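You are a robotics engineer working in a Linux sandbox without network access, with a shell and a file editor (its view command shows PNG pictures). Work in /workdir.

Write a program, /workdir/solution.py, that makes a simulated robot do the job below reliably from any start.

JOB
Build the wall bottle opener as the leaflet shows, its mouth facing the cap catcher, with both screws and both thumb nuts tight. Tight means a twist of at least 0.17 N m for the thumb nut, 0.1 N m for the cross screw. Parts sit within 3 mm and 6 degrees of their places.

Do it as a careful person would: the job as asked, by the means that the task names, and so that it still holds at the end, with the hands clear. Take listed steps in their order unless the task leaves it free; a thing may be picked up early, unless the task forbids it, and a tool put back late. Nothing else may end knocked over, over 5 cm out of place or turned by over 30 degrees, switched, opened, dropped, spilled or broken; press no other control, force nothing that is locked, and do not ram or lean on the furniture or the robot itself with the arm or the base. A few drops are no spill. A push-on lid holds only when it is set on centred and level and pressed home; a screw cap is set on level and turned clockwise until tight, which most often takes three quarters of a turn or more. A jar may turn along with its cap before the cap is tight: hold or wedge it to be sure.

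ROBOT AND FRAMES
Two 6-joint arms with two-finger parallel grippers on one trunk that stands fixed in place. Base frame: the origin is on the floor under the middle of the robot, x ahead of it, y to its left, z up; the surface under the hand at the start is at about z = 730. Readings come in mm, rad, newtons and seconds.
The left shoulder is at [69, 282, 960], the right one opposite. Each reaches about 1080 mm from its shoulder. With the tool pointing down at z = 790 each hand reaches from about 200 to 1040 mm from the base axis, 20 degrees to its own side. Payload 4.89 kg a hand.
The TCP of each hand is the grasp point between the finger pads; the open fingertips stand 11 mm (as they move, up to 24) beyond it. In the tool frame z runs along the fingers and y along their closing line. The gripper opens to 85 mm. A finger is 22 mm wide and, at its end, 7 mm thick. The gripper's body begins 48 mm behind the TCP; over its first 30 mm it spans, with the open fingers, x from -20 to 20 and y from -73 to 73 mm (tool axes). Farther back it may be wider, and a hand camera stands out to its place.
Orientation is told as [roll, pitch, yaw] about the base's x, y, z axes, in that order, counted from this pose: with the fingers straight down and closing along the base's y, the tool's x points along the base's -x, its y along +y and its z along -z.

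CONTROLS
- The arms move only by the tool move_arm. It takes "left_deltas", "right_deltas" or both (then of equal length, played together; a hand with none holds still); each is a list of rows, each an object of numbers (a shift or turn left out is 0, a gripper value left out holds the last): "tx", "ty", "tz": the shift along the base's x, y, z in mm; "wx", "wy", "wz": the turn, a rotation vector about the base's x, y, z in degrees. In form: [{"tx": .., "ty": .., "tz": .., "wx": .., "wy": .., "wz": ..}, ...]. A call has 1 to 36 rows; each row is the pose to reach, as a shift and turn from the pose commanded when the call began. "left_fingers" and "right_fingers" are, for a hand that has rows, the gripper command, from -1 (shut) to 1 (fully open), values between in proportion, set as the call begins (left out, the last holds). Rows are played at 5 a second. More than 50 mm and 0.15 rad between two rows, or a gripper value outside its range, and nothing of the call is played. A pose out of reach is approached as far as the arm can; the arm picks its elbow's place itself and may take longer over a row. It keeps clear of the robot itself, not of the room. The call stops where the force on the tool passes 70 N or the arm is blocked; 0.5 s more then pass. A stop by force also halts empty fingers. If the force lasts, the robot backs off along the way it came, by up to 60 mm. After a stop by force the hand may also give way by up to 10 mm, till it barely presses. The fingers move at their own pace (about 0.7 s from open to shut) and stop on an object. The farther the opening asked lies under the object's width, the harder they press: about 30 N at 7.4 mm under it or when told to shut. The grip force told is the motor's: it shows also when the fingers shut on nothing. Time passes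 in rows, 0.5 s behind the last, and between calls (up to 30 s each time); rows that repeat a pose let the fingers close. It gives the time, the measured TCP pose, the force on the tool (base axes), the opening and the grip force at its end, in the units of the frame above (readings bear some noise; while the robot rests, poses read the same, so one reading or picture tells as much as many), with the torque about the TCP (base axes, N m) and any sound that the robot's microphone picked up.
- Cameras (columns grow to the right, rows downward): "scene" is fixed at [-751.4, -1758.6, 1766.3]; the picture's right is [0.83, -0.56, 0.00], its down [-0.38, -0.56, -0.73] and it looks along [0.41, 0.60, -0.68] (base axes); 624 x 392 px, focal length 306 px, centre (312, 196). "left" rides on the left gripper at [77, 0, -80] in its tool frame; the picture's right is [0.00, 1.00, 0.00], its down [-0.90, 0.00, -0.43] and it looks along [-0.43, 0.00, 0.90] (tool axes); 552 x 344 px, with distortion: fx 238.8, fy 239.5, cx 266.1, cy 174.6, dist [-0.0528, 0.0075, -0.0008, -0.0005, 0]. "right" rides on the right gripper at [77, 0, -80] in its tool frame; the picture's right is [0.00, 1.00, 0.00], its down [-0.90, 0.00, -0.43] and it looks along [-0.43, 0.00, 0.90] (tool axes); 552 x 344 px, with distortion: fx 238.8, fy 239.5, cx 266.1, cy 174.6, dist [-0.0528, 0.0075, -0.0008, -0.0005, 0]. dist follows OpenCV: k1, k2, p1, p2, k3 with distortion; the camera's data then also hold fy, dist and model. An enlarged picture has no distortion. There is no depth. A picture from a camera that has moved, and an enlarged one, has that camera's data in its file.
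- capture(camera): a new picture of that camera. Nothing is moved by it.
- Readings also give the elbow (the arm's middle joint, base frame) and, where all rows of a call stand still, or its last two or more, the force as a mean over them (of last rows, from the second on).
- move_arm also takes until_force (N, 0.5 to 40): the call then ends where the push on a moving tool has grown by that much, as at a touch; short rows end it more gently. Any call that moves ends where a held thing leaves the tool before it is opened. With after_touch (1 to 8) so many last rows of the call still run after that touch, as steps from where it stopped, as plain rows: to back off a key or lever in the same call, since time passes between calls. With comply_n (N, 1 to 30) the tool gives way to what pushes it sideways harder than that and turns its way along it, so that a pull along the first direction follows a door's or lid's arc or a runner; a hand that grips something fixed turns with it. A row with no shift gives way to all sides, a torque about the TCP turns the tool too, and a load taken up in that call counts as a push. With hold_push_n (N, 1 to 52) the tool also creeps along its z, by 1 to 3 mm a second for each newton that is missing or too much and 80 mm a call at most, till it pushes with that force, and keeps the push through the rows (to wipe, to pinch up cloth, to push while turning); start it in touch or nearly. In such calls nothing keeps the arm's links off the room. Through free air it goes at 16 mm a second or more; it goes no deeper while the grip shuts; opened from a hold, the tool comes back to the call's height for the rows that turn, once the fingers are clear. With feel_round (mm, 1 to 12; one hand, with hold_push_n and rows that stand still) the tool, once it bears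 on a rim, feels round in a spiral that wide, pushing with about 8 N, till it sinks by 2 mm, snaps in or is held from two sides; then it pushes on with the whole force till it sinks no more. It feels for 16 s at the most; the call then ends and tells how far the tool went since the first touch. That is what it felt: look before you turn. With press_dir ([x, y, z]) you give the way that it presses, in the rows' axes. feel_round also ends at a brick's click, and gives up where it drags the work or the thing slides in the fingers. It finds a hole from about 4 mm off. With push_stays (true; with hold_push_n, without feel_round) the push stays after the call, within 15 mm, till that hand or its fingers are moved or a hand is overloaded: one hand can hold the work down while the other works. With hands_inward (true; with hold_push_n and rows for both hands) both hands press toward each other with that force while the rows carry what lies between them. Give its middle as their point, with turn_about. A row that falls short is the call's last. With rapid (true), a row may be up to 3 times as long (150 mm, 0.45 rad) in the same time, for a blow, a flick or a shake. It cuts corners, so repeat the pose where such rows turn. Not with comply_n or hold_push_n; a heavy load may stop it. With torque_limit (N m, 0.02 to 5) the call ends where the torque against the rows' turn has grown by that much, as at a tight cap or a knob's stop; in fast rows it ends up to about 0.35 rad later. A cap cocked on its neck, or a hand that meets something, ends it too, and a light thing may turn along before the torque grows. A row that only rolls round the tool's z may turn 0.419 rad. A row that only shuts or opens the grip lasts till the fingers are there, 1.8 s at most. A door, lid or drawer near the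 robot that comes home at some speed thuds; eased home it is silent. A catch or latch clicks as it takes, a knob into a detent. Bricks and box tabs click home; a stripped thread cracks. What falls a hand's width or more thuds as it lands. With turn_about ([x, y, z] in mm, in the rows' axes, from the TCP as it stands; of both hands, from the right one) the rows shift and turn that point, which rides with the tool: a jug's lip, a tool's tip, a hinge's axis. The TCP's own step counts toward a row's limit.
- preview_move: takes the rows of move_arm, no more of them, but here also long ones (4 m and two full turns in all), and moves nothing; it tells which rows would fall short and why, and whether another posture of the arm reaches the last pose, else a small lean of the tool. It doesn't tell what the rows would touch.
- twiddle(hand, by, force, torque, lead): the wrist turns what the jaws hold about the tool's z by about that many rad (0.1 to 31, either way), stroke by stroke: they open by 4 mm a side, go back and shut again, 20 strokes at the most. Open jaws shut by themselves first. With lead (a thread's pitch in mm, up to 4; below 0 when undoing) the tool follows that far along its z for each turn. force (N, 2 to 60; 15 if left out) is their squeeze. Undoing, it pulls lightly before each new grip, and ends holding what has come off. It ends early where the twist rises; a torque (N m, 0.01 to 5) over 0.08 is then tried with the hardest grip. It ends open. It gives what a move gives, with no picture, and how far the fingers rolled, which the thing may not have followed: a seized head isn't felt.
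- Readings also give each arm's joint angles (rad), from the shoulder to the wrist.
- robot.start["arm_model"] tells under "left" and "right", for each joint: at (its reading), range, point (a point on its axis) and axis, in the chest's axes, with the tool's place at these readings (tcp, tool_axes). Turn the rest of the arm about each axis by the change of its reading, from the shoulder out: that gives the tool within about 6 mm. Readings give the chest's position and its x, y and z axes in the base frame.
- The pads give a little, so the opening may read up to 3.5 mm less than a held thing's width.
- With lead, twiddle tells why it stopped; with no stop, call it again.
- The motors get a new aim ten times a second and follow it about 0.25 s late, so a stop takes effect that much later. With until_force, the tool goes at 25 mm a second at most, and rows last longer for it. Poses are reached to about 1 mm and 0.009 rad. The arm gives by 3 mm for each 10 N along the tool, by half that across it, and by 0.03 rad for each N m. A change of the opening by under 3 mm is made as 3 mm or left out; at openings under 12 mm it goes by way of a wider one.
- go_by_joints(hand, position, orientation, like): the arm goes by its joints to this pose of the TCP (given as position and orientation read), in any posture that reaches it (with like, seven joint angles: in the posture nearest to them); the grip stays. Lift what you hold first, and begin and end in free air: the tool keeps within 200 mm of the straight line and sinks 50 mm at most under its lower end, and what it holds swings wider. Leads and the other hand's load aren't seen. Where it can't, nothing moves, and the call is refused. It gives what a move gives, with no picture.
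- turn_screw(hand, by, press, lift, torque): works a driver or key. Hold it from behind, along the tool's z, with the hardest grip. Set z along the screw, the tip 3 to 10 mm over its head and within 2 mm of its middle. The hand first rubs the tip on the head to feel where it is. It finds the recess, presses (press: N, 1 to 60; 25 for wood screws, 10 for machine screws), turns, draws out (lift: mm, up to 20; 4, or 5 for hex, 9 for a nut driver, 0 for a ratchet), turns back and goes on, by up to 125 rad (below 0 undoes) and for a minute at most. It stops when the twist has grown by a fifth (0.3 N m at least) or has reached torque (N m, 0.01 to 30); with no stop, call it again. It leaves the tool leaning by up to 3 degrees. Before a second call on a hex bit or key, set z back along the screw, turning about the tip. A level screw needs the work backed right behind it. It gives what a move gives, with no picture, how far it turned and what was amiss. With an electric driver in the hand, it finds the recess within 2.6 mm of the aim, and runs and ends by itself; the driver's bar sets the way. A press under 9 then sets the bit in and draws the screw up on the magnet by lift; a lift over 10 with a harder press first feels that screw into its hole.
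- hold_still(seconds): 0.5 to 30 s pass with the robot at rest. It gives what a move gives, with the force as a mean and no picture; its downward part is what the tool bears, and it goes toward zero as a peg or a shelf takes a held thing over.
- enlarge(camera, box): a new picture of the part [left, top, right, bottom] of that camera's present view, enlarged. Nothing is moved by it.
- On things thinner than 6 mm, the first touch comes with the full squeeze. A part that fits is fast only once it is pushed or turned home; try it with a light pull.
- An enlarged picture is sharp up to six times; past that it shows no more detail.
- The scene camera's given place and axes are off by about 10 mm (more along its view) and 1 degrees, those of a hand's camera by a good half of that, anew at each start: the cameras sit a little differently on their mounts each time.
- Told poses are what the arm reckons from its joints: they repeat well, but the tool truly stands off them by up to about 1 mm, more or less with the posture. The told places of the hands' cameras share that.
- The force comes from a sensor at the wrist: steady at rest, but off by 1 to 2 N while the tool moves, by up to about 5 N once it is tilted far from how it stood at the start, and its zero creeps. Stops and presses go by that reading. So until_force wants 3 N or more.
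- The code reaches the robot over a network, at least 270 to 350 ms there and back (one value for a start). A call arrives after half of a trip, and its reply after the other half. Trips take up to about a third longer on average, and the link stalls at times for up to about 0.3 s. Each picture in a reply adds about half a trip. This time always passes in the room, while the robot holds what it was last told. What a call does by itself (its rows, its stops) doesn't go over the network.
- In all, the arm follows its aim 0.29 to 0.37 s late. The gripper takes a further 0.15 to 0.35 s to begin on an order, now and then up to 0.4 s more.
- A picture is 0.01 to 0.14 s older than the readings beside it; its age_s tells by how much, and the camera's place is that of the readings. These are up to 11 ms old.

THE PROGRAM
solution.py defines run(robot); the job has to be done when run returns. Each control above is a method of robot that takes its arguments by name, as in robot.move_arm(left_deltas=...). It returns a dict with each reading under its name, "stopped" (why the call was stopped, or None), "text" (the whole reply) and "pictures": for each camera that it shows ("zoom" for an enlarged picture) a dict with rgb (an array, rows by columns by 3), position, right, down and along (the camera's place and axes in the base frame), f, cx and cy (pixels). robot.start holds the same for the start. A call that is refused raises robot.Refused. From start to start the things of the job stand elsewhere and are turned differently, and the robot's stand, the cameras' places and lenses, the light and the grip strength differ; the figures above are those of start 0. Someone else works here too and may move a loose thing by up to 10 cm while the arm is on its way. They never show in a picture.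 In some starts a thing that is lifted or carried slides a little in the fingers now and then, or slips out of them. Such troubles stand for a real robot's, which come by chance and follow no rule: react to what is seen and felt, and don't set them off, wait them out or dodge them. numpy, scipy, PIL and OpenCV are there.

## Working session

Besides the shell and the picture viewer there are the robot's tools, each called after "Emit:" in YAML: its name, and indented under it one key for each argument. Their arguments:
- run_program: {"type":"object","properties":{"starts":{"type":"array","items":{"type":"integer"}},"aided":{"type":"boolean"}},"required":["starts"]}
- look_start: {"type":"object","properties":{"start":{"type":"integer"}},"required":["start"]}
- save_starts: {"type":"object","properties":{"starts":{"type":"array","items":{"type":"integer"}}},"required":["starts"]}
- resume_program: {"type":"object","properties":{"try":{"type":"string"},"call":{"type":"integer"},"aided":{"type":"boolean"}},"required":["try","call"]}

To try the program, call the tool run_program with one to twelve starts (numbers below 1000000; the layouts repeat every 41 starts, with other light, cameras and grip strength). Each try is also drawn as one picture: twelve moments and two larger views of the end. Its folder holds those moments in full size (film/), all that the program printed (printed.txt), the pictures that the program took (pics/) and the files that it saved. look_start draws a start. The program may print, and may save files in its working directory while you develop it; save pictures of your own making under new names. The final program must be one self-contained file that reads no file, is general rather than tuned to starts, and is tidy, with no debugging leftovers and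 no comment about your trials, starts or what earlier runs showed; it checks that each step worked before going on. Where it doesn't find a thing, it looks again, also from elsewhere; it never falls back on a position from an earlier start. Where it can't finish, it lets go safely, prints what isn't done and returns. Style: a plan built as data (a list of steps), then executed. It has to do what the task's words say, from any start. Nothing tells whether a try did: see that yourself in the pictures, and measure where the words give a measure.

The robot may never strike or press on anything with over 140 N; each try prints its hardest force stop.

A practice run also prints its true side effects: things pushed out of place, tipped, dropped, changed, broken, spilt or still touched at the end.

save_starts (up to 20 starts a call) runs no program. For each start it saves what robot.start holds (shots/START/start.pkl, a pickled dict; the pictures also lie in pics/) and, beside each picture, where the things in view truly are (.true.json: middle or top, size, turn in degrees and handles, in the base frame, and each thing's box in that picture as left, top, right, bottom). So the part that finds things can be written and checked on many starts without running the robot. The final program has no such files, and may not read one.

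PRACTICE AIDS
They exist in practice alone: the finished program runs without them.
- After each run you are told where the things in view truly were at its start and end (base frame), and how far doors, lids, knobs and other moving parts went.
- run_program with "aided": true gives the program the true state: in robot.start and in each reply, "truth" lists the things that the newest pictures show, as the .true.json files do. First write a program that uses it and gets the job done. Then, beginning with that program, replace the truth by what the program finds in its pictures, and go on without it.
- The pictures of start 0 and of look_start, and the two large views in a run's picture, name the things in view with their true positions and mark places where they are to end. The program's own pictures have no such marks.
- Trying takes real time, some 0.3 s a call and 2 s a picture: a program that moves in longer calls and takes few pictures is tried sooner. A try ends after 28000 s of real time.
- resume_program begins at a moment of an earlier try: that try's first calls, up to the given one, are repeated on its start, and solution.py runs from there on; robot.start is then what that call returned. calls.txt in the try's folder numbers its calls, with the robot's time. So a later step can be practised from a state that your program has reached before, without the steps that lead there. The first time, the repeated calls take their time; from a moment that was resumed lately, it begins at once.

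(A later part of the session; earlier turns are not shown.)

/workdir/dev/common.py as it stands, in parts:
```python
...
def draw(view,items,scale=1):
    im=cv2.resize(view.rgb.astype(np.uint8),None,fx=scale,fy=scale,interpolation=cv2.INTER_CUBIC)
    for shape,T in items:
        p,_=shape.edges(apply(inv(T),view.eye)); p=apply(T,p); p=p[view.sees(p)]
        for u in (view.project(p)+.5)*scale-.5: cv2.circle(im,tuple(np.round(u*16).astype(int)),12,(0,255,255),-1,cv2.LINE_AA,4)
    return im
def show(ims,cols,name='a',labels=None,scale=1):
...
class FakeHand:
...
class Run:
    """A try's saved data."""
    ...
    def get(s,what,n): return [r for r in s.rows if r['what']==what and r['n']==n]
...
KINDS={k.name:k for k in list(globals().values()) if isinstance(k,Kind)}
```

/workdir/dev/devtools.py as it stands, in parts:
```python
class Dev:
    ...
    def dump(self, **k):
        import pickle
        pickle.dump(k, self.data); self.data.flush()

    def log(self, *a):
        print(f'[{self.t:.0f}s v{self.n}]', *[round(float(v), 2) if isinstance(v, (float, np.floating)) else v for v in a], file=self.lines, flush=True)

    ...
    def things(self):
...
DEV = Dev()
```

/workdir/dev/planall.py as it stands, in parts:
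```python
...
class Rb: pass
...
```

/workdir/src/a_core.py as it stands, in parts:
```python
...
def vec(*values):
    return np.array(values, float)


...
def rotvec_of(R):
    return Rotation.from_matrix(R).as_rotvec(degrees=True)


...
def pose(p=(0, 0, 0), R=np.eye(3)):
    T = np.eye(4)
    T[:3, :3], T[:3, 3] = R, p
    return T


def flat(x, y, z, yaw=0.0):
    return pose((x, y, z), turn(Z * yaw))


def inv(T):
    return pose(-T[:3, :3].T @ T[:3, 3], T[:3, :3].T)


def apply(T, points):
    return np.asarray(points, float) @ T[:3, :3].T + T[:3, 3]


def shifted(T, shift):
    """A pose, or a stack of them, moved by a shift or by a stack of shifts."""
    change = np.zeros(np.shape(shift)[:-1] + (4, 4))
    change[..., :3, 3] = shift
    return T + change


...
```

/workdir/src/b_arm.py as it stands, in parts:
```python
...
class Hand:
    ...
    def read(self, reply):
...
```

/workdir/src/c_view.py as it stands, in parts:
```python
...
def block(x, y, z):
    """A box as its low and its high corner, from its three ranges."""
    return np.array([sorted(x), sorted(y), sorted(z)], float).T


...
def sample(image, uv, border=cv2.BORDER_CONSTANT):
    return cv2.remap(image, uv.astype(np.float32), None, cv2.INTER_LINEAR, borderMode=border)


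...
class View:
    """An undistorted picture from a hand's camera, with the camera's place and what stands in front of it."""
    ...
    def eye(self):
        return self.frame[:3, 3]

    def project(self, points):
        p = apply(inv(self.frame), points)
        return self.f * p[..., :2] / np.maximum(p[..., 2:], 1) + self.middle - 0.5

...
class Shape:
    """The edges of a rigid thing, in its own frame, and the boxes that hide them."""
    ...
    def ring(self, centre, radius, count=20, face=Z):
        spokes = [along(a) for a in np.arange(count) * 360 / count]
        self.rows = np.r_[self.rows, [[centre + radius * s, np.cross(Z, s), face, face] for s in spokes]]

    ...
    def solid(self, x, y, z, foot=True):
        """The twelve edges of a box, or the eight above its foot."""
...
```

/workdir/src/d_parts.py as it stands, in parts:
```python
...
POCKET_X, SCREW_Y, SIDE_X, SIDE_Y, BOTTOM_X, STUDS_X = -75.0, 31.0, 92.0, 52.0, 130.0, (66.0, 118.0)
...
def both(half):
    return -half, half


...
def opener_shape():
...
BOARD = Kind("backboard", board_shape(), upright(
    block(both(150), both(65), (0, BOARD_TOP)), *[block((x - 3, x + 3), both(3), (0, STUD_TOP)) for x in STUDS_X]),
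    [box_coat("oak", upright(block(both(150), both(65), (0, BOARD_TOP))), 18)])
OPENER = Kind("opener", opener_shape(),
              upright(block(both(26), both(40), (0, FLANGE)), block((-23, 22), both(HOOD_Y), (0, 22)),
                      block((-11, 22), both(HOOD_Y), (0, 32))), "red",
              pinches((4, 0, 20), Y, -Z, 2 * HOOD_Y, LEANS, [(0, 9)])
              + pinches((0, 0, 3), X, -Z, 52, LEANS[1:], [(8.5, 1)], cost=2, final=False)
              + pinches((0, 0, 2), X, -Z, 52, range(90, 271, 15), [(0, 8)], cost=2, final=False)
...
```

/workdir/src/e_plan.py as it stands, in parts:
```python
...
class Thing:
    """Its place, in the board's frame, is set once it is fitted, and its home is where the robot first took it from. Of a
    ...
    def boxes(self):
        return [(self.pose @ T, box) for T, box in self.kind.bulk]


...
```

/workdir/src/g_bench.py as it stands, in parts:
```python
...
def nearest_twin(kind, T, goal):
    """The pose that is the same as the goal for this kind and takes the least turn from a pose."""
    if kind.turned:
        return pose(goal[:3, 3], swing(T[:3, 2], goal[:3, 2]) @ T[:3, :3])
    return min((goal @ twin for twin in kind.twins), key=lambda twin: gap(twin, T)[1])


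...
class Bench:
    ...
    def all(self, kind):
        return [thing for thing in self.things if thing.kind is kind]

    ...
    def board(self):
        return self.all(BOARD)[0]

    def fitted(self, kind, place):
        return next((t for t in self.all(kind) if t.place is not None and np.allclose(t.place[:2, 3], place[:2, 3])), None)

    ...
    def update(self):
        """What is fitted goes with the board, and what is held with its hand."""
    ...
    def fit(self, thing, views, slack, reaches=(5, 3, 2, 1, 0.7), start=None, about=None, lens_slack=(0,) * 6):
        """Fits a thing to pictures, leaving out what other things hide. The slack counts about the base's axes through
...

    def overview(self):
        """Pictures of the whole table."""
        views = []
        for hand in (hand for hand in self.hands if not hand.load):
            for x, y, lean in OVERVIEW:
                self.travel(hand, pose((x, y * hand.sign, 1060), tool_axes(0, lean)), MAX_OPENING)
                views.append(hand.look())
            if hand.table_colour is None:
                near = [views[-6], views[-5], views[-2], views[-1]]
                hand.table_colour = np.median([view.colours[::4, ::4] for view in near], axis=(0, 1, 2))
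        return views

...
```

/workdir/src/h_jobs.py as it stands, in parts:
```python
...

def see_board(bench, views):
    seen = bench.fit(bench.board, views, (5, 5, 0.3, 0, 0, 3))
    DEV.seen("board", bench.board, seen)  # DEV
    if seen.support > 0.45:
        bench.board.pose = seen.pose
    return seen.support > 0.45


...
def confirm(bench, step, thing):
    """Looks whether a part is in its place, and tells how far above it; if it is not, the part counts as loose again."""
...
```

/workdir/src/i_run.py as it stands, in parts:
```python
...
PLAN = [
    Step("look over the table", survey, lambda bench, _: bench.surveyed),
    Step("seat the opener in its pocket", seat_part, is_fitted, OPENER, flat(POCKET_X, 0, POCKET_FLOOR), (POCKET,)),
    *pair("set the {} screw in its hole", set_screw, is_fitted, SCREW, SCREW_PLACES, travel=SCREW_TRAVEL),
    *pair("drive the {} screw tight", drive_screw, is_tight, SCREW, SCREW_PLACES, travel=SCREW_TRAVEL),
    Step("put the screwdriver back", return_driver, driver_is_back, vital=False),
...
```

View /workdir/pics/a.png

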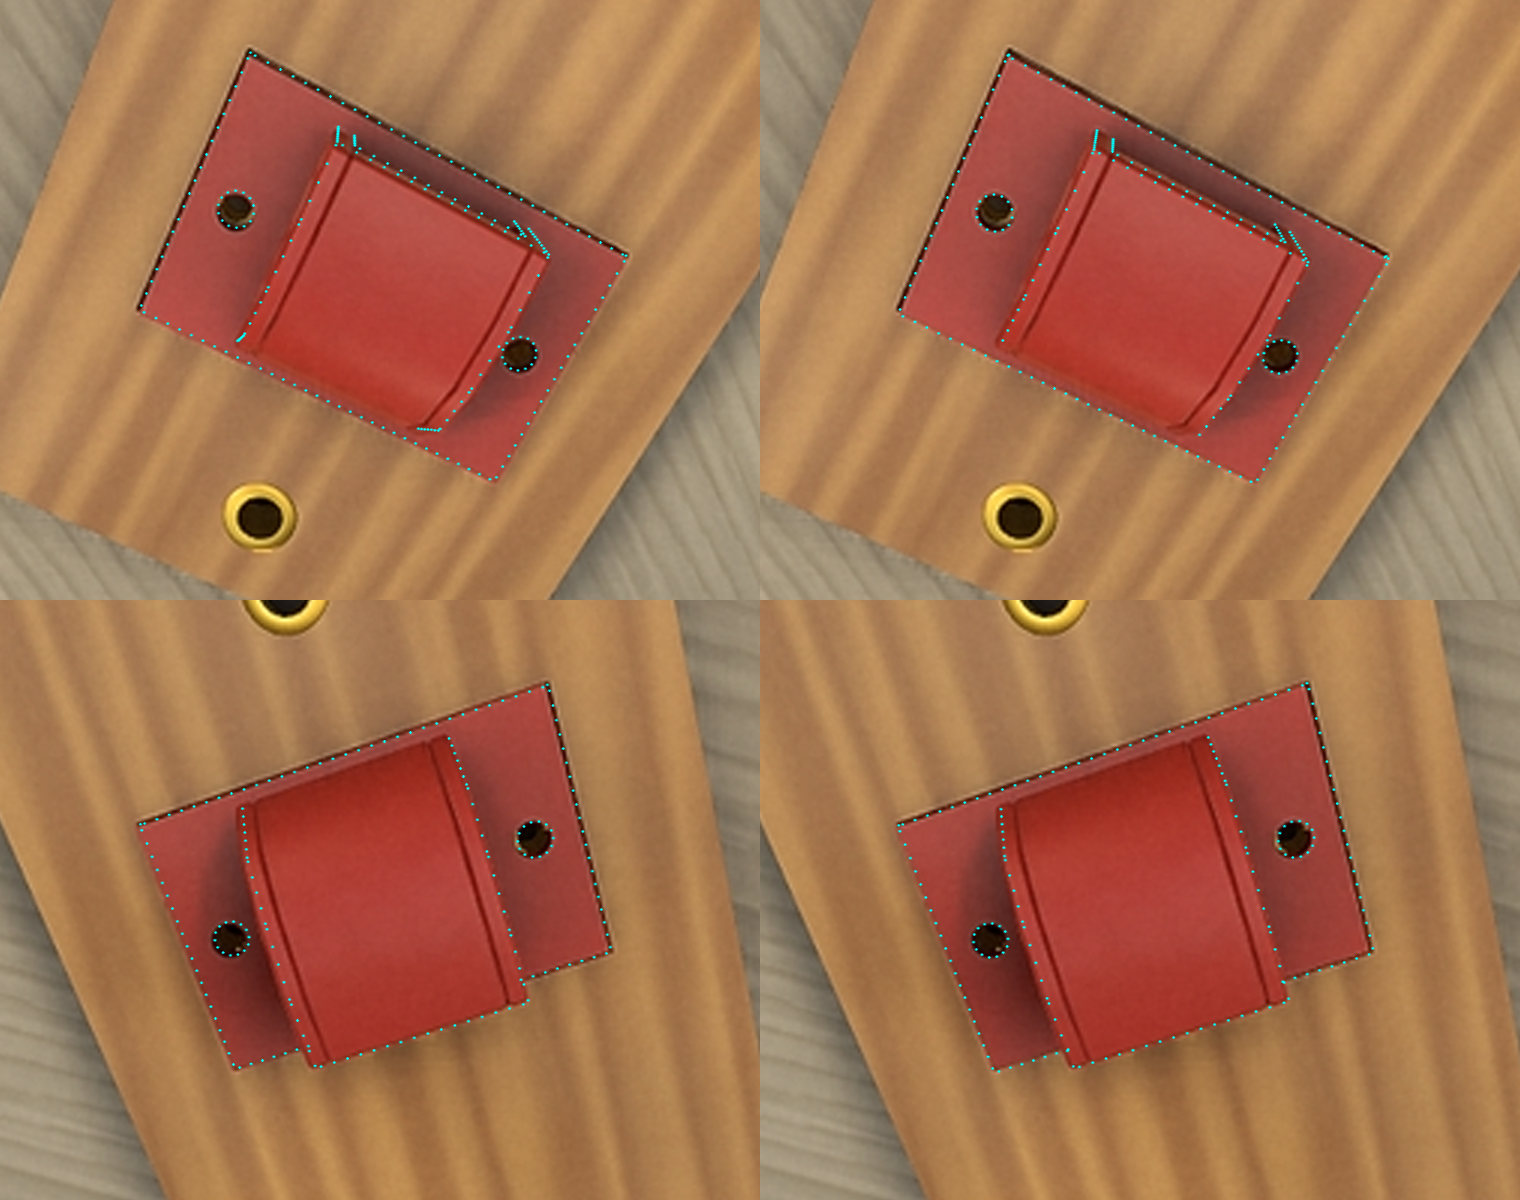

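```bash
cd /workdir && grep -h "confirm " runs/022*/log.txt | grep -v SETBACK | sed -E 's/\[ +/[/g; s/ +/ /g; s/ \]/]/g' | awk '{$1="";$2="";$3="";print}' | sort | grep -E "panel|slat|nut" | cut -c1-120; grep -n -B8 -A6 "bottom panel is not in its place" runs/022_start61/log.txt | sed -E 's/ scores \[.*//; s/\[ +/[/g; s/ +/ /g; s/ \]/]/g' | cut -c1-170
```

```text
   bottom panel support 0.86 204 off [-0.11 0.89 -0.45] [0.13 -0.56 -0.07] err [-0.6 1. 0.1] yaw -0 tilt 1/0
   bottom panel support 0.91 194 off [-0.21 0.16 -1.15] [0.38 2.4 -0.21] err [-0.3 -0.3 -0.8] yaw 1 tilt 2/0
   bottom panel support 0.93 198 off [-0.41 -0.16 0.18] [-0.91 -0.3 -0.01] err [0. -0.8 1.3] yaw -0 tilt 1/0
   bottom panel support 0.93 214 off [-0.38 -0.49 -0.42] [-0.75 0.17 0.26] err [-0.6 -0.5 0.5] yaw 0 tilt 1/0
   bottom panel support 0.96 196 off [-0.07 -0.23 -1.56] [-0.28 0.78 -0.14] err [0.1 0.1 -1.2] yaw -0 tilt 1/0
   bottom panel support 0.96 196 off [-0.35 0.03 -0.32] [-0.74 0.11 -0.01] err [-0.1 -0.4 -0.2] yaw -0 tilt 1/0
   bottom panel support 0.98 188 off [0.6 -1.22 -0.2] [-0.25 -0.85 -0.02] err [1. -0.6 0.9] yaw 1 tilt 1/0
   side panel support 0.66 339 off [0.45 -0.25 -0.37] [0.06 -0.3 0.02] err [-0.8 -0.1 -0.6] yaw 1 tilt 0/0
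   side panel support 0.72 384 off [0.13 -0.14 1.58] [0.61 -0.82 0.21] err [0.5 -0.3 1.1] yaw -0 tilt 1/0
   side panel support 0.77 338 off [0.15 0.09 -0.62] [-0.13 -0.01 0.22] err [0.7 -1.1 -0.4] yaw 1 tilt 0/0
   side panel support 0.79 386 off [-0.11 -0.04 0.48] [0.17 -0.55 0.13] err [0.4 -0.4 0.5] yaw -0 tilt 1/0
   side panel support 0.8 386 off [0.59 -0.23 0.19] [0.47 -0.96 0.2] err [-0.3 0. 0.3] yaw -0 tilt 1/0
   side panel support 0.81 380 off [0.19 0.47 -1.22] [0.19 -0.1 -0.02] err [0.6 1. -1.6] yaw -0 tilt 0/0
   side panel support 0.82 342 off [0.44 -0.56 0.16] [-0.18 -1.27 -0.03] err [0.3 -0.5 0.3] yaw -0 tilt 1/0
   side panel support 0.87 380 off [-0.25 0.17 -0.69] [0.26 -0.33 -0.29] err [0.6 -0.4 -0.3] yaw -0 tilt 0/0
   side panel support 0.88 380 off [0.46 -0.64 -0.86] [-0.03 -0.09 0.08] err [0.3 -0.4 -0.6] yaw 0 tilt 0/0
   side panel support 0.89 379 off [0.1 0.23 0.15] [-0.36 -0.01 0.02] err [-0.2 0.3 0.3] yaw -0 tilt 0/0
   side panel support 0.9 338 off [-0.6 -0.24 -0.37] [-0.13 0.11 0.01] err [0.1 -0.9 -0.4] yaw 1 tilt 0/0
   side panel support 0.91 380 off [-0.25 0.08 -1.31] [0.06 -0.21 -0.17] err [0.2 0.4 -1.3] yaw -0 tilt 0/0
   side panel support 0.93 382 off [0.47 0.4 -0.56] [-0.03 -0.19 0.07] err [-0.5 -0.1 -0.3] yaw -0 tilt 0/0
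   side panel support 0.95 380 off [0.04 -0.38 -1.42] [-0.24 0.04 -0.21] err [0.4 0.4 -1.6] yaw -0 tilt 0/0
   slat support 0.86 308 off [0.17 0.12 0.18] [0.13 0.44 -0.43] err [-0.7 0.3 0.2] yaw 0 tilt 0/0
   slat support 0.88 258 off [-0.69 -0.75 0.25] [-3.34 -0.78 0.03] err [0.8 -0.7 0.7] yaw -0 tilt 3/0
   slat support 0.9 303 off [0.04 0.04 -0.31] [-0.79 -0.19 0.05] err [-0.8 -0.3 -0.2] yaw -0 tilt 1/0
   slat support 0.9 311 off [-0.56 -0.58 -0.1] [-0.1 0.07 -0.34] err [0.8 0.2 0.4] yaw -1 tilt 0/0
   slat support 0.91 311 off [1.4 0.56 1.07] [-0.32 0.04 0.39] err [0.5 0.1 0.4] yaw -0 tilt 0/0
   slat support 0.91 317 off [-0.33 -0.38 1.51] [-0.61 0.16 -0.35] err [0.6 0.5 1.] yaw 0 tilt 1/0
   slat support 0.91 358 off [0.29 -0.02 0.15] [-0.16 -0.4 0.35] err [0.6 -1.1 0.7] yaw 1 tilt 0/0
   slat support 0.93 360 off [0.11 0.13 0.94] [-0.19 -0.15 -0.21] err [0.5 -0.5 1.2] yaw 1 tilt 0/0
   slat support 0.95 257 off [-0.36 -0.06 0.59] [0.28 -0.04 -0.06] err [-0.4 -0.1 0.8] yaw 0 tilt 0/0
   slat support 0.95 309 off [0.31 -0.7 -0.4] [0.03 -0.22 0.36] err [-0.6 0.9 -0.3] yaw -0 tilt 0/0
   thumb nut support 0.57 428 off [0.3 -0.45 1.14] [-0.21 0.18 0.] err [0.8 -0.1 2.] yaw 1 tilt 0/0
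   thumb nut support 0.61 431 off [0.2 0.38 0.85] [1.55 -0.52 -0.] err [-0.6 0. 1.1] yaw 44 tilt 2/0
   thumb nut support 0.62 429 off [0.4 -0.76 0.97] [-0.19 -0.37 -0.] err [1.3 -1. 1.6] yaw 62 tilt 0/0
   thumb nut support 0.64 427 off [-0.58 0.16 0.7] [-1.6 -0.02 0.] err [0.9 -1. 1.5] yaw -73 tilt 2/0
   thumb nut support 0.65 427 off [-0.01 0.32 -0.2] [-2.54 -1.35 -0.] err [0.7 -1.1 0.6] yaw 36 tilt 3/0
   thumb nut support 0.65 432 off [-0.03 -0.13 0.34] [-0.18 0.03 0.] err [-0.7 0.1 1.] yaw -60 tilt 0/0
   thumb nut support 0.67 432 off [-0.01 0.31 0.13] [0.19 -0.62 0.] err [-0.5 1. 0.6] yaw 15 tilt 1/0
   thumb nut support 0.68 432 off [-0.21 0.1 0.34] [0.53 2.06 0.] err [0.7 -0.2 0.3] yaw -40 tilt 2/0
   thumb nut support 0.76 430 off [0.08 0.13 0.74] [-0.44 -0.79 0.] err [-0.6 -0.2 1.5] yaw -0 tilt 1/0
   thumb nut support 0.77 431 off [-0.06 0.24 0.51] [0.89 0.45 0.] err [0.7 -0.1 0.5] yaw 23 tilt 1/0
238-[2016s v205] load bottom panel support 0.92 38 slid [0.08 0.01 0.46] [-0.09 0.44 0.] err [0.1 0.1 1.3] yaw -0 tilt 0/0
239-[2016s v205] press_in bottom panel 50.0 0 highest -1.71 at [0.65 -0.18 37.94] force [0.1 0.9 -1.8]
240-[2019s v206] board backboard support 0.86 225 moved [0.23 -0.17 -0.03] err [1. -0. -0.2] yaw -0 tilt 0/0
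241-[2019s v207] load bottom panel support 0.74 19 slid [0.05 0.01 -0.01] [0.07 -0.03 -0.03] err [-0.2 1. 0.8] yaw -0 tilt 13/13
242-[2026s v208] load bottom panel support 1.0 9 slid [0.12 0.1 -0.12] [0.04 -0.31 0.05] err [-0.3 -0. 1.4] yaw 1 tilt 1/1
243-[2026s v208] press_in bottom panel 6.0 0 highest 2.55 at [1.8 -0.82 2.1] force [-0.2 1.5 4.1]
244-[2046s v210] board backboard support 0.88 524 moved [1. 1.13 0.1] err [1. 0.1 -0.1] yaw 1 tilt 0/0
245-[2046s v210] confirm bottom panel support 0.91 194 off [-0.21 0.16 -1.15] [0.38 2.4 -0.21] err [-0.3 -0.3 -0.8] yaw 1 tilt 2/0
246:[2046s v210] SETBACK Setback('the bottom panel is not in its place') confirm:1925 < leave:1933 < seat_part:1949
247-[2046s v210] STEP stand the bottom panel in its groove cpu 79
248-[2057s v212] recognised bottom panel left support 0.91 fill 0.0 at [806. 72. 768.] err [0.9 0.1 0.4] yaw 1 tilt 0/0
249-[2120s v228] recognised bottom panel left support 0.33 fill 0.86 at [749. 624. 774.] err [-55.8 551.5 5.6] yaw 60 tilt 104/0
250-[2120s v228] SETBACK Setback('the bottom panel is not to be found') inspect:1399 < fetch:1609 < pick:1905 < seat_part:1945
251-[2120s v228] STEP stand the bottom panel in its groove cpu 84
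252-[2185s v244] recognised bottom panel left support 0.34 fill 0.92 at [769. 624. 768.] err [-36. 552.1 0.] yaw -50 tilt 82/0
```

```bash
cd /workdir && grep -h "recognised " runs/022*/log.txt | sed -E 's/ scores \[.*//; s/\[ +/[/g; s/ +/ /g; s/ \]/]/g' | python3 -c "
import sys,re,collections
import numpy as np
D=collections.defaultdict(list)
for l in sys.stdin:
    m=re.search(r'recognised (.*) (left|right) support (\S+) fill (\S+) at \[(.*?)\](?: err \[(.*?)\])?',l)
    e=np.array(m[6].split(),float) if m[6] else np.array([99,99,99])
    D[m[1]].append((float(m[3]),float(m[4]),np.hypot(e[0],e[1]),e[2],m[5]))
for k,v in D.items():
    g=[x for x in v if x[2]<7]; b=[x for x in v if x[2]>=7]
    print(k,len(g),'good: support',np.percentile([x[0] for x in g],[0,5,20,50]),'fill',np.percentile([x[1] for x in g],[0,5,20,50]),'xy',np.percentile([x[2] for x in g],[50,90,100]).round(1),'z',np.percentile([x[3] for x in g],[0,5,95,100]).round(1))
    print('   bad',[(x[0],x[1],x[4]) for x in b][:14])
"
cat > dev/tconfirm.py <<'E'
"""replays confirm on saved pictures"""
__name__='x'
import sys
args=sys.argv[1:]; sys.argv=['x']
exec(open('/workdir/dev/planall.py').read())
import re
rb=Rb(); rb.start=pickle.load(open('shots/0/start.pkl','rb'))
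DEV.log=lambda *a:None
for d in sorted(sum((glob.glob('runs/'+a) for a in args),[])):
    r=Run(os.path.basename(d))
    for l in open(d+'/log.txt'):
        m=re.match(r'\[\d+s v(\d+)\] confirm (.*) support (\S+) \d+ off \[(.*?)\]',l)
        if not m: continue
        n=int(m[1]); kind=KINDS[m[2]]; things,st=r.things(n); b=Bench(rb); b.things=things
        b.board.pose=[x for x in r.get('best',n) if x['kind']=='backboard'][0]['pose']; b.update()
        old=[x for x in r.get('best',n) if x['kind']==m[2]][0]['pose']
        step=min((s for s in PLAN if s.kind is kind),key=lambda s:np.linalg.norm((b.board.pose@s.place-old)[:3,3]))
        th=b.fitted(kind,step.place) or (things[st['index']] if 'index' in st and things[st['index']].kind is kind else next(t for t in b.all(kind) if t.place is None))
        th.place=shifted(step.place,Z*step.travel); th.pose=old
        views=[r.view(n-1),r.view(n)]; b.look_at=lambda *a:views; DEV.latest=r.meta[n]['truth'] or []
        out={}; DEV.confirmed=lambda bench,thing,seen,goals:out.update(seen=seen,goals=goals)
        try: confirm(b,step,th); ok=''
        except Setback: ok='FAIL'
        seen=out['seen']; T=nearest_twin(kind,seen.pose,out['goals'][-1])
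        print(m[2].ljust(12),d[-8:],n,'old',m[4].split()[-1],'new',(apply(seen.pose,kind.middle)-apply(T,kind.middle)).round(1),rotvec_of(seen.pose[:3,:3]@T[:3,:3].T).round(1),round(seen.support,2),ok,flush=True)
E
python3 - <<'E'
def sub(p,a,b):
    s=open(p).read(); assert s.count(a)==1,(p,a,s.count(a)); open(p,'w').write(s.replace(a,b))
sub('/workdir/src/h_jobs.py','''    see_board(bench, views)
    goals, reaches''','''    if see_board(bench, views):
        bench.align(views)
    goals, reaches''')
sub('/workdir/src/g_bench.py','''    def overview(self):''','''    def align(self, views):
        """Shifts each picture's camera till the board lies right in it, so that the pictures agree on what is near it."""
        for view in views:
            seen = self.fit(self.board, [view], (1, 1, 1, 0.1, 0.1, 0.2), (1.5, 1, 0.7, 0.5))
            if seen.support > 0.6 and seen.count > 60:
                view.frame = self.board.pose @ inv(seen.pose) @ view.frame

    def overview(self):''')
E
python3 dev/tconfirm.py '022*' | sort > /tmp/c1.txt; awk '{print}' /tmp/c1.txt | cut -c1-100
```

```text
opener 32 good: support [0.68   0.7985 0.872  0.9   ] fill [0.69  0.712 0.784 0.835] xy [0.7 1.  1.4] z [-0.4  0.   2.8  3. ]
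   bad []
screw 58 good: support [0.5   0.547 0.594 0.66 ] fill [0.33   0.3985 0.46   0.555 ] xy [0.6 1.2 1.6] z [-0.6  0.1 11.1 11.1]
   bad [(0.35, 0.43, '868. 380. 734.'), (0.43, 0.43, '867. 380. 736.'), (0.38, 0.45, '867. 380. 736.'), (0.41, 0.42, '867. 380. 736.'), (0.43, 0.44, '867. 380. 736.'), (0.37, 0.43, '867. 380. 736.'), (0.38, 0.43, '867. 381. 736.'), (0.36, 0.42, '868. 381. 734.'), (0.35, 0.43, '868. 381. 734.'), (0.0, -1.0, '894. -228. 734.')]
screwdriver 34 good: support [0.42  0.44  0.576 0.625] fill [0.55   0.5565 0.59   0.625 ] xy [1.7 5.1 6.3] z [-3.5 -3.4  5.8  5.8]
   bad [(0.58, 0.52, '648. 10. 759.')]
side panel 15 good: support [0.63  0.665 0.776 0.87 ] fill [0.69  0.704 0.734 0.77 ] xy [0.8 1.2 1.7] z [0. 0. 0. 0.]
   bad []
bottom panel 9 good: support [0.75  0.794 0.866 0.92 ] fill [0.    0.    0.378 0.78 ] xy [0.5 0.9 1. ] z [-1.2 -0.6  6.5 10.5]
   bad [(0.33, 0.86, '749. 624. 774.'), (0.34, 0.92, '769. 624. 768.'), (0.37, 0.89, '783. 624. 769.'), (0.26, 0.92, '783. 625. 769.'), (0.21, 0.96, '734. 621. 735.'), (0.14, 0.94, '738. 671. 771.'), (0.24, 0.88, '782. 781. 779.'), (0.21, 0.96, '734. 623. 735.'), (0.3, 0.93, '843. 746. 767.'), (0.12, 0.89, '821. 676. 784.'), (0.26, 0.89, '753. 624. 781.'), (0.06, 0.96, '733. 632. 735.'), (0.16, 0.92, '788. 759. 764.'), (0.16, 0.94, '767. 624. 735.')]
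slat 12 good: support [0.77   0.7865 0.842  0.965 ] fill [0.86   0.8655 0.882  0.905 ] xy [0.8 0.9 0.9] z [0. 0. 0. 0.]
   bad []
thumb nut 18 good: support [0.62  0.62  0.676 0.78 ] fill [0.51 0.51 0.63 0.65] xy [0.7 1.5 1.6] z [-0.2 -0.   0.5  0.5]
   bad []
backboard 14 good: support [0.49   0.5355 0.75   0.985 ] fill [0.57 0.57 0.58 0.62] xy [1.  5.8 7. ] z [0.  0.  0.1 0.2]
   bad [(0.58, 0.68, '812. -38. 771.'), (0.59, 0.68, '794. -37. 771.')]
bottom panel _start41 225 old -0.42 new [-0.4 -0.2 -0.8] [-0.2  0.3  0.2] 0.98 
bottom panel _start43 132 old -0.45 new [-0.1  0.9  0.1] [ 0.2 -0.5 -0. ] 0.87 
bottom panel _start58 200 old 0.18 new [-0.6 -0.2 -0. ] [-0.8 -0.3 -0. ] 0.95 
bottom panel _start61 210 old -1.15 new [0.4 0.2 0.5] [ 0.1  0.7 -0. ] 0.92 
bottom panel _start67 156 old -1.56 new [-0.  -0.6 -0.3] [-0.7  0.3 -0.1] 0.94 
bottom panel _start69 169 old -0.2 new [ 0.7 -1.3  0.1] [-0.3 -1.2 -0. ] 0.95 
bottom panel _start78 157 old -0.32 new [-0.8  0.   0.2] [-0.8 -0.2 -0.1] 0.97 
opener       _start41 31 old 1.1 new [-0.  -0.4  1. ] [-0.6 -0.2  0. ] 0.85 
opener       _start43 31 old 1.82 new [-0.3  0.3  1.3] [-0.2  0.   0.1] 0.73 
opener       _start46 38 old 1.97 new [ 0.1 -0.4  1.6] [ 1.2 -0.4 -0.3] 0.81 FAIL
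opener       _start46 47 old 1.7 new [-0.7 -0.6  1.6] [ 1.2 -0.7  0.1] 0.83 FAIL
opener       _start46 56 old 2.07 new [-0.7 -0.5  1.6] [ 1.2 -0.7  0.1] 0.82 FAIL
opener       _start46 65 old 1.81 new [-0.8 -0.6  1.5] [ 1.2 -0.8  0.1] 0.86 FAIL
opener       _start46 74 old 2.06 new [-0.2 -0.1  1.9] [ 1.1 -0.3 -0.1] 0.82 FAIL
opener       _start46 83 old 1.06 new [-0.6 -0.4  0.6] [-0.1 -0.1  0. ] 0.81 
opener       _start50 31 old 1.48 new [-0.2  0.2  2.6] [ 0.5  0.7 -0. ] 0.8 FAIL
opener       _start55 31 old 1.31 new [-0.4  0.3  1.3] [-0.2  0.4 -0. ] 0.79 
opener       _start58 40 old 1.33 new [ 0.6 -0.5  1.3] [ 0.   0.5 -0.1] 0.76 
opener       _start61 34 old 2.13 new [ 0.4 -0.4  1.4] [ 0.   0.3 -0. ] 0.75 
opener       _start66 31 old 2.02 new [-0.4 -0.   3. ] [-0.1  0.6 -0. ] 0.78 FAIL
opener       _start66 44 old 1.36 new [0.2 0.8 2. ] [-1.5  0.5  0. ] 0.83 FAIL
opener       _start66 53 old 0.99 new [-0.2  0.5  2.1] [-1.1  0.4  0.1] 0.85 FAIL
opener       _start67 31 old 1.9 new [-0.3  0.   1.5] [-0.2  0.2 -0. ] 0.81 
opener       _start69 31 old 1.7 new [-0.3  0.3  2. ] [-0.5 -1.5  0.5] 0.87 FAIL
opener       _start69 40 old 1.88 new [-0.7  0.2  2. ] [-0.5 -1.6  0.1] 0.81 FAIL
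opener       _start69 49 old 2.23 new [-0.2  0.7  2.3] [-1.1 -1.2  0.1] 0.82 FAIL
opener       _start73 102 old 1.98 new [-0.4 -0.4  2. ] [ 1.2 -1.1  0.3] 0.82 FAIL
opener       _start73 31 old 1.92 new [-0.4 -0.4  2. ] [ 1.2 -1.1  0.3] 0.82 FAIL
opener       _start73 40 old 2.08 new [-0.4 -0.4  1.9] [ 1.2 -1.1  0.4] 0.82 FAIL
opener       _start73 49 old 2.01 new [-0.4 -0.5  2. ] [ 1.2 -1.   0.2] 0.77 FAIL
opener       _start73 58 old 2.25 new [-0.4 -0.5  2. ] [ 1.2 -1.   0.2] 0.79 FAIL
opener       _start73 67 old 2.22 new [-0.4 -0.2  2.1] [ 1.1 -1.1  0.5] 0.84 FAIL
opener       _start73 84 old 2.13 new [ 0.  -0.   2.9] [ 1.3 -0.7  0.1] 0.82 FAIL
opener       _start73 93 old 2.18 new [-0.4 -0.3  2. ] [ 1.1 -1.1  0.5] 0.85 FAIL
opener       _start78 38 old 1.3 new [ 0.3 -0.5  0.9] [-0.6 -0.1 -0. ] 0.77 
screw        _start41 129 old 5.53 new [ 0.3 -0.1  4.5] [-1.   1.9  0. ] 0.62 
screw        _start41 51 old 6.32 new [ 0.5 -0.4  5.7] [-3.1 -0.1  0. ] 0.6 
screw        _start41 72 old 6.55 new [0.7 0.2 6.3] [ 2.8 -9.2  0. ] 0.68 
screw        _start43 45 old 5.6 new [-0.4 -0.   6.7] [2.4 6.3 0. ] 0.57 
screw        _start43 59 old 3.42 new [ 0.6 -0.3  5.7] [-5. -1.  0.] 0.58 
screw        _start46 97 old 5.98 new [-0.5  0.3  6.3] [ 3.2  7.2 -0. ] 0.57 
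screw        _start50 110 old 3.02 new [1.4 0.1 4.2] [ 5.6 -8.5  0. ] 0.54 
screw        _start50 138 old -2.13 new [ 0.5 -0.1  3.5] [-1.8 -7.   0. ] 0.57 
screw        _start50 45 old 5.88 new [1.3 0.  5.7] [ 5.4 -6.6 -0. ] 0.57 
screw        _start50 59 old 6.17 new [ 0.3 -0.6  5.9] [-7.9 -0.6  0. ] 0.65 
screw        _start55 45 old 4.62 new [0.9 1.  4.8] [10.  -3.4 -0. ] 0.5 
screw        _start55 59 old 2.88 new [0.1 0.  3.6] [ 0.1 -0.9 -0. ] 0.66 
screw        _start58 54 old 6.18 new [-0.9  0.   4.9] [-1.  10.2  0. ] 0.57 
screw        _start58 96 old 6.74 new [0.6 0.2 6.8] [ 1.1 -7.6  0. ] 0.61 
screw        _start61 135 old 3.69 new [-0.2  0.6  3.7] [5.3 5.8 0. ] 0.64 
screw        _start61 160 old 3.92 new [-0.6  0.   1.1] [ 0.  10.5 -0. ] 0.54 
screw        _start61 48 old 7.43 new [-1.3 -0.6  7.8] [-7.4 15.8  0. ] 0.58 FAIL
screw        _start61 64 old 5.6 new [-0.5 -0.4  6.7] [-5.6  8.4 -0. ] 0.61 
screw        _start66 67 old 3.36 new [0.2 0.  2.5] [ 1.4 -0.4  0. ] 0.55 
screw        _start66 85 old 5.21 new [-0.  -0.7  3.6] [-5.9 -0.1 -0. ] 0.59 
screw        _start67 45 old 7.12 new [-0.4 -0.2  6.7] [-1.5  3.9 -0. ] 0.6 
screw        _start67 63 old 6.33 new [ 1.2 -0.2  7.3] [-7.1 -6.7  0. ] 0.59 
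screw        _start69 75 old 5.86 new [-0.2 -0.4  6.2] [-6.5  3.5  0. ] 0.65 
screw        _start69 85 old 7.62 new [-0.5 -0.9  7.8] [-9.6  4.5 -0. ] 0.63 FAIL
screw        _start78 52 old 6.23 new [ 0.8 -0.   6.2] [-1.8 -1.8 -0. ] 0.56 
screw        _start78 66 old 6.12 new [1.6 0.2 5.6] [  1.7 -14.1   0. ] 0.62 FAIL
side panel   _start41 198 old -0.56 new [ 0.4  0.4 -0.8] [-0.1 -0.2  0.1] 0.93 
side panel   _start41 209 old -1.31 new [-0.3  0.  -0.9] [-0.2 -0.2 -0.2] 0.91 
side panel   _start43 107 old -0.37 new [ 0.4 -0.  -0.2] [-0.4 -0.3  0.1] 0.86 
side panel   _start43 118 old 0.15 new [ 0.1  0.3 -0.3] [-0.2 -0.  -0.1] 0.9 
side panel   _start58 175 old -0.86 new [ 0.3 -0.6 -0.8] [-0.1  0.   0.1] 0.88 
side panel   _start58 186 old -0.69 new [ 0.   0.3 -1. ] [ 0.3 -0.1 -0.1] 0.89 
side panel   _start61 185 old 0.16 new [ 0.6 -0.6 -0. ] [-0.1 -1.4  0. ] 0.82 
side panel   _start61 196 old 0.48 new [ 0.2  0.3 -1. ] [ 0.2  0.2 -0. ] 0.79 
side panel   _start67 131 old 0.19 new [ 0.5 -0.2 -0.6] [ 0.3 -0.6  0.2] 0.84 
side panel   _start67 142 old 1.58 new [ 0.2 -0.1 -0.5] [ 0.4 -0.5 -0. ] 0.84 
side panel   _start69 139 old -0.37 new [-0.6 -0.3 -0.3] [-0.3  0.1  0.1] 0.9 
side panel   _start69 150 old -0.62 new [ 0.3 -0.5 -0.6] [-0.5 -0.3  0. ] 0.83 
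side panel   _start78 128 old -1.22 new [ 0.3  0.1 -0.8] [ 0.1 -0.2  0. ] 0.9 
side panel   _start78 139 old -1.42 new [ 0.2 -0.2 -0.6] [-0.  -0.2 -0.1] 0.89 
slat         _start41 235 old 0.59 new [-0.3  0.   0.5] [-0.5  0.2 -0.1] 0.96 
slat         _start41 245 old -0.31 new [-0.   0.  -0.5] [-0.9 -0.2  0. ] 0.9 
slat         _start43 142 old -0.4 new [ 0.2 -0.7  0.4] [ 0.5 -0.7  0.4] 0.98 
slat         _start43 152 old 0.18 new [0.2 0.2 0.6] [ 0.5 -0.  -0.4] 0.86 
slat         _start58 210 old -0.1 new [-0.6 -0.7  0.1] [-0.2 -0.1 -0.4] 0.92 
slat         _start58 220 old 0.25 new [-0.7 -0.7  1.3] [-3.7 -1.1 -0. ] 0.81 FAIL
slat         _start69 185 old 0.15 new [0.4 0.7 0.8] [-0.2 -0.1  0.3] 0.95 
slat         _start69 199 old 0.94 new [0.1 0.1 0.9] [-0.2 -0.1 -0.2] 0.94 
slat         _start78 167 old 1.07 new [0.6 0.4 1.1] [-0.5  0.2  0.4] 0.98 
slat         _start78 177 old 1.51 new [-0.2 -0.4  1.5] [-0.6  0.  -0.3] 0.89 
thumb nut    _start41 255 old 0.74 new [ 0.  -0.   0.4] [-1.  -0.8 -0. ] 0.73 
thumb nut    _start41 269 old 0.34 new [-0.1 -0.1  0.4] [-0.   0.2 -0. ] 0.64 
thumb nut    _start43 166 old 0.85 new [-0.   0.2  1.2] [ 1.2 -0.8  0. ] 0.61 
thumb nut    _start43 180 old 0.13 new [ 0.   0.3 -0. ] [-0.1 -0.8 -0. ] 0.68 
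thumb nut    _start58 230 old 0.97 new [ 0.4 -0.8  1.2] [-0.2  0.1  0. ] 0.65 
thumb nut    _start58 254 old 1.14 new [-0.1 -0.3  0.6] [0.3 0.6 0. ] 0.63 
thumb nut    _start69 209 old -0.2 new [-0.1  0.1 -0.2] [-2.7  0.3  0. ] 0.65 
thumb nut    _start69 219 old 0.7 new [-0.5  0.2  0.8] [-1.4 -0.5  0. ] 0.64 
thumb nut    _start78 187 old 0.34 new [-0.  -0.1  0.6] [-1.4 -0.4 -0. ] 0.64 
thumb nut    _start78 205 old 0.51 new [-0.1  0.2  0.4] [ 0.9  0.4 -0. ] 0.76 
```

```bash
cd /workdir && cat > /tmp/t.py <<'E'
__name__='x'
exec(open('/workdir/dev/planall.py').read())
import re
rb=Rb(); rb.start=pickle.load(open('shots/0/start.pkl','rb')); DEV.log=lambda *a:None
flange=Shape(); flange.solid(both(26),both(40),(0,4)); flange.boxes+=OPENER.shape.boxes[1:]+[block((-23,23),both(22),(3,31))]
for s in (-1,1): flange.ring(vec(0,31*s,4),3.4,14)
data=[]
for d in sorted(glob.glob('runs/022*')):
    r=Run(os.path.basename(d))
    ns=[int(m[1]) for l in open(d+'/log.txt') if (m:=re.match(r'\[\d+s v(\d+)\] confirm opener',l))][:2]
    for n in ns:
        things,st=r.things(n); b=Bench(rb); b.things=[things[0]]
        b.board.pose=[x for x in r.get('best',n) if x['kind']=='backboard'][0]['pose']
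        th=Thing(OPENER,np.eye(4),place=flat(POCKET_X,0,17)); b.things.append(th); b.update()
        views=[r.view(n-1),r.view(n)]; b.align(views)
        for v in views: v.screens=[(b.board.pose@T,[bx]) for T,bx in BOARD.bulk]
        f=fit(views,flange,th.pose,(1,1,0,0,0,1),(1.5,1,.7,.5))
        g=fit(views,flange,th.pose,(1,1,3,3,3,1),(1.5,1,.7,.5))
        print(d,n,f.support,(inv(th.pose)@f.pose)[:3,3].round(2),(inv(th.pose)@g.pose)[:3,3].round(2),rotvec_of((inv(th.pose)@g.pose)[:3,:3]).round(1))
        data+=[(v,f.pose) for v in views]
ims=[]
for v,T in [data[i] for i in (0,3,8,11,14,25)]:
    c=v.project(apply(T,OPENER.middle+Z*5)); k=4
    im=draw(v,[(OPENER.shape,T)],k); c=(c*k).astype(int); ims.append(im[max(c[1]-290,0):c[1]+290,max(c[0]-300,0):c[0]+300])
show(ims,3)
for v,T in data: v.hand=FakeHand(v.hand.pose,85,v.hand.lens_error)
pickle.dump([(v.__dict__|{'hand':None},T) for v,T in data],open('/tmp/op.pkl','wb'))
E
python3 /tmp/t.py
```

```text
runs/022_start41 31 0.6824644804000854 [-0.6   0.36  0.  ] [-0.56  0.17  1.06] [-0.5 -0.2  0.1]
runs/022_start43 31 0.7752293348312378 [ 0.58 -0.55  0.  ] [ 0.53 -0.52  0.99] [ 1.7  1.  -0. ]
runs/022_start46 38 0.8545454740524292 [-0.45 -0.52  0.  ] [-0.01  0.05  2.06] [-0.1 -1.1 -0.2]
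runs/022_start46 47 0.8363636136054993 [-0.64  0.56  0.  ] [-0.53  0.47  1.01] [-1.5 -0.1  0.2]
runs/022_start50 31 0.8407079577445984 [0.68 0.32 0.  ] [ 0.36 -0.31  2.09] [ 0.5  1.5 -0.1]
runs/022_start55 31 0.7899543642997742 [0.58 0.1  0.  ] [ 0.55 -0.14  0.61] [-0.2  2.4  0. ]
runs/022_start58 40 0.6857143044471741 [-0.58  0.63  0.  ] [-0.48  0.44  1.81] [-1.5 -0.3  0.1]
runs/022_start61 34 0.8935185074806213 [-0.57 -0.57  0.  ] [-0.41 -0.29  1.85] [ 1.4 -0.1 -0. ]
runs/022_start66 31 0.9035087823867798 [0.68 0.62 0.  ] [ 0.53 -0.18  3.07] [ 0.7 -0.5 -0.2]
runs/022_start66 44 0.719298243522644 [-0.52 -0.48  0.  ] [-0.19 -0.27  2.31] [ 0.9 -0.3  0.1]
runs/022_start67 31 0.8349056839942932 [0.52 0.5  0.  ] [0.5  0.32 1.24] [-0.6  1.2 -0.2]
runs/022_start69 31 0.8362832069396973 [ 0.42 -0.35  0.  ] [-0.07  0.25  2.62] [0.2 0.7 0.3]
runs/022_start69 40 0.8986784219741821 [-0.66 -0.52  0.  ] [-0.48  0.26  2.69] [-1.2 -0.6 -0.2]
runs/022_start73 31 0.7777777910232544 [ 0.17 -0.51  0.  ] [-0.43  0.13  2.86] [0.3 1.3 0.2]
runs/022_start73 40 0.7955555319786072 [ 0.26 -0.48  0.  ] [-0.34  0.15  2.76] [0.3 1.  0.3]
runs/022_start78 38 0.6761904954910278 [-0.58  0.61  0.  ] [-0.52  0.34  1.29] [-0.9 -0.   0. ]
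```

View /workdir/pics/a.png

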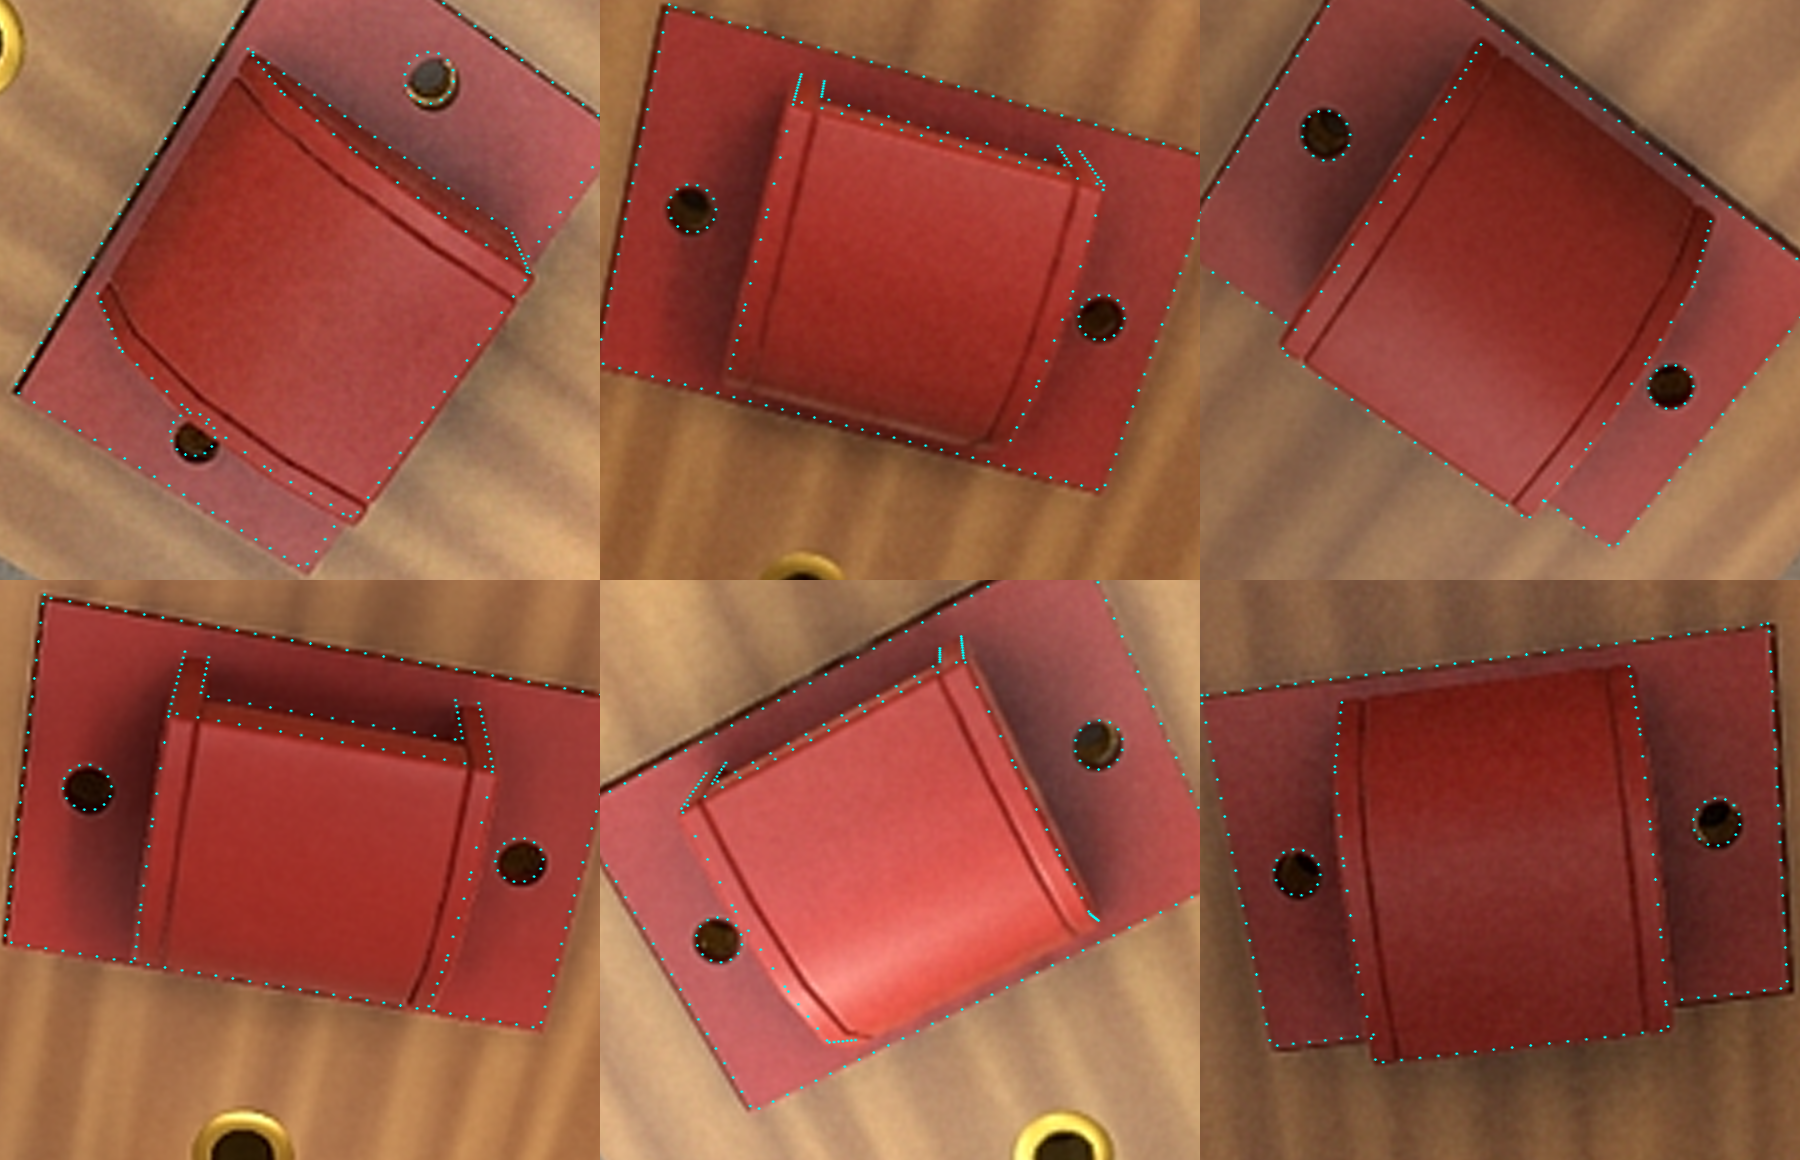

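```bash
cd /workdir && cat > /tmp/t2.py <<'E'
exec(open('/workdir/dev/common.py').read())
data=[]
for d,T in pickle.load(open('/tmp/op.pkl','rb')):
    v=View.__new__(View); v.__dict__.update(d); data.append((v,T))
pairs=[([data[i][0],data[i+1][0]],data[i][1]) for i in range(0,len(data),2)]
def test(tag,shape):
    R=[]
    for views,T in pairs:
        g=fit(views,shape,T,(2,2,2,4,4,4),(4,3,2,1,.7),about=T@pose(OPENER.middle)); D=inv(T)@g.pose
        R.append([*(apply(D,OPENER.middle)-OPENER.middle),*rotvec_of(D[:3,:3]),g.support,(apply(D,OPENER.corners)-OPENER.corners)[:,2].max()])
    R=np.array(R); print(tag.ljust(18),'mean',R.mean(0),'sd',R.std(0),'max',R[:,-1].max().round(1))
old=View.steps
def red(self,uv,normal,reach,w=0.0):
    offsets = np.arange(-np.ceil(reach) - 1, np.ceil(reach) + 1.1, 0.5)
    line = uv[:, None] + normal[:, None] * offsets[None, :, None]
    tangent = normal[:, None, ::-1] * vec(1, -1)
    tones = sum(sample(self.tone, line + k * tangent, cv2.BORDER_REPLICATE) for k in (-1.5, 0, 1.5)) / 3
    change = (tones[:, 2:] - tones[:, :-2]) / ndimage.uniform_filter1d(tones, 25, axis=1, mode="nearest")[:, 1:-1]
    grey = change.mean(2, keepdims=True)
    return offsets[1:-1], np.sqrt(w*grey[..., 0] ** 2 + 6 * ((change - grey) ** 2).mean(2))
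def red2(self,uv,normal,reach):
    offsets = np.arange(-np.ceil(reach) - 1, np.ceil(reach) + 1.1, 0.5)
    line = uv[:, None] + normal[:, None] * offsets[None, :, None]
    tangent = normal[:, None, ::-1] * vec(1, -1)
    tones = sum(sample(self.tone, line + k * tangent, cv2.BORDER_REPLICATE) for k in (-1.5, 0, 1.5)) / 3
    r=(tones[...,0]-1.3*tones[...,1])/tones.mean((1,2))[:,None]
    return offsets[1:-1], np.abs(r[:,2:]-r[:,:-2])
for hy in (20.3,21):
    HOOD_Y=hy; S=opener_shape(); 
    View.steps=old; test(f'old {hy}',S)
    H=opener_shape(); H.rows=H.rows[(np.abs(H.rows[:,0,0])<25.5)&(np.abs(H.rows[:,0,1])<39.5)]; test(f'hood {hy}',H)
    View.steps=red; test(f'chroma {hy}',S)
    View.steps=red2; test(f'red {hy}',S)
E
python3 /tmp/t2.py
```

```text
old 20.3           mean [-0.04 -0.01  1.63  0.06 -0.78  0.02  0.8   2.25] sd [0.6  0.4  0.56 0.46 0.61 0.09 0.04 0.78] max 3.3
hood 20.3          mean [-0.03 -0.02  1.25  0.04 -0.79 -0.03  0.77  1.96] sd [0.61 0.34 0.52 0.52 0.66 0.12 0.06 0.79] max 2.9
chroma 20.3        mean [-0.12  0.07  1.44 -0.16 -0.51  0.01  0.67  2.18] sd [0.51 0.54 0.39 0.67 0.87 0.17 0.04 0.65] max 3.3
red 20.3           mean [-0.1   0.05  1.33 -0.07 -0.25  0.    0.67  1.99] sd [0.44 0.45 0.33 0.61 0.81 0.13 0.05 0.46] max 2.7
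old 21             mean [-0.06  0.06  1.36 -0.21 -0.79  0.    0.81  1.94] sd [0.6  0.27 0.44 0.32 0.53 0.1  0.04 0.57] max 2.7
hood 21            mean [-0.03  0.07  1.1  -0.27 -0.85 -0.02  0.82  1.84] sd [0.6  0.21 0.36 0.34 0.9  0.11 0.04 0.53] max 2.8
chroma 21          mean [-0.16  0.06  1.49 -0.08 -0.52  0.01  0.7   2.16] sd [0.51 0.34 0.24 0.43 0.89 0.14 0.04 0.31] max 2.6
red 21             mean [-0.1   0.06  1.3  -0.14 -0.28  0.    0.7   1.79] sd [0.47 0.31 0.27 0.29 0.78 0.1  0.04 0.36] max 2.4
```

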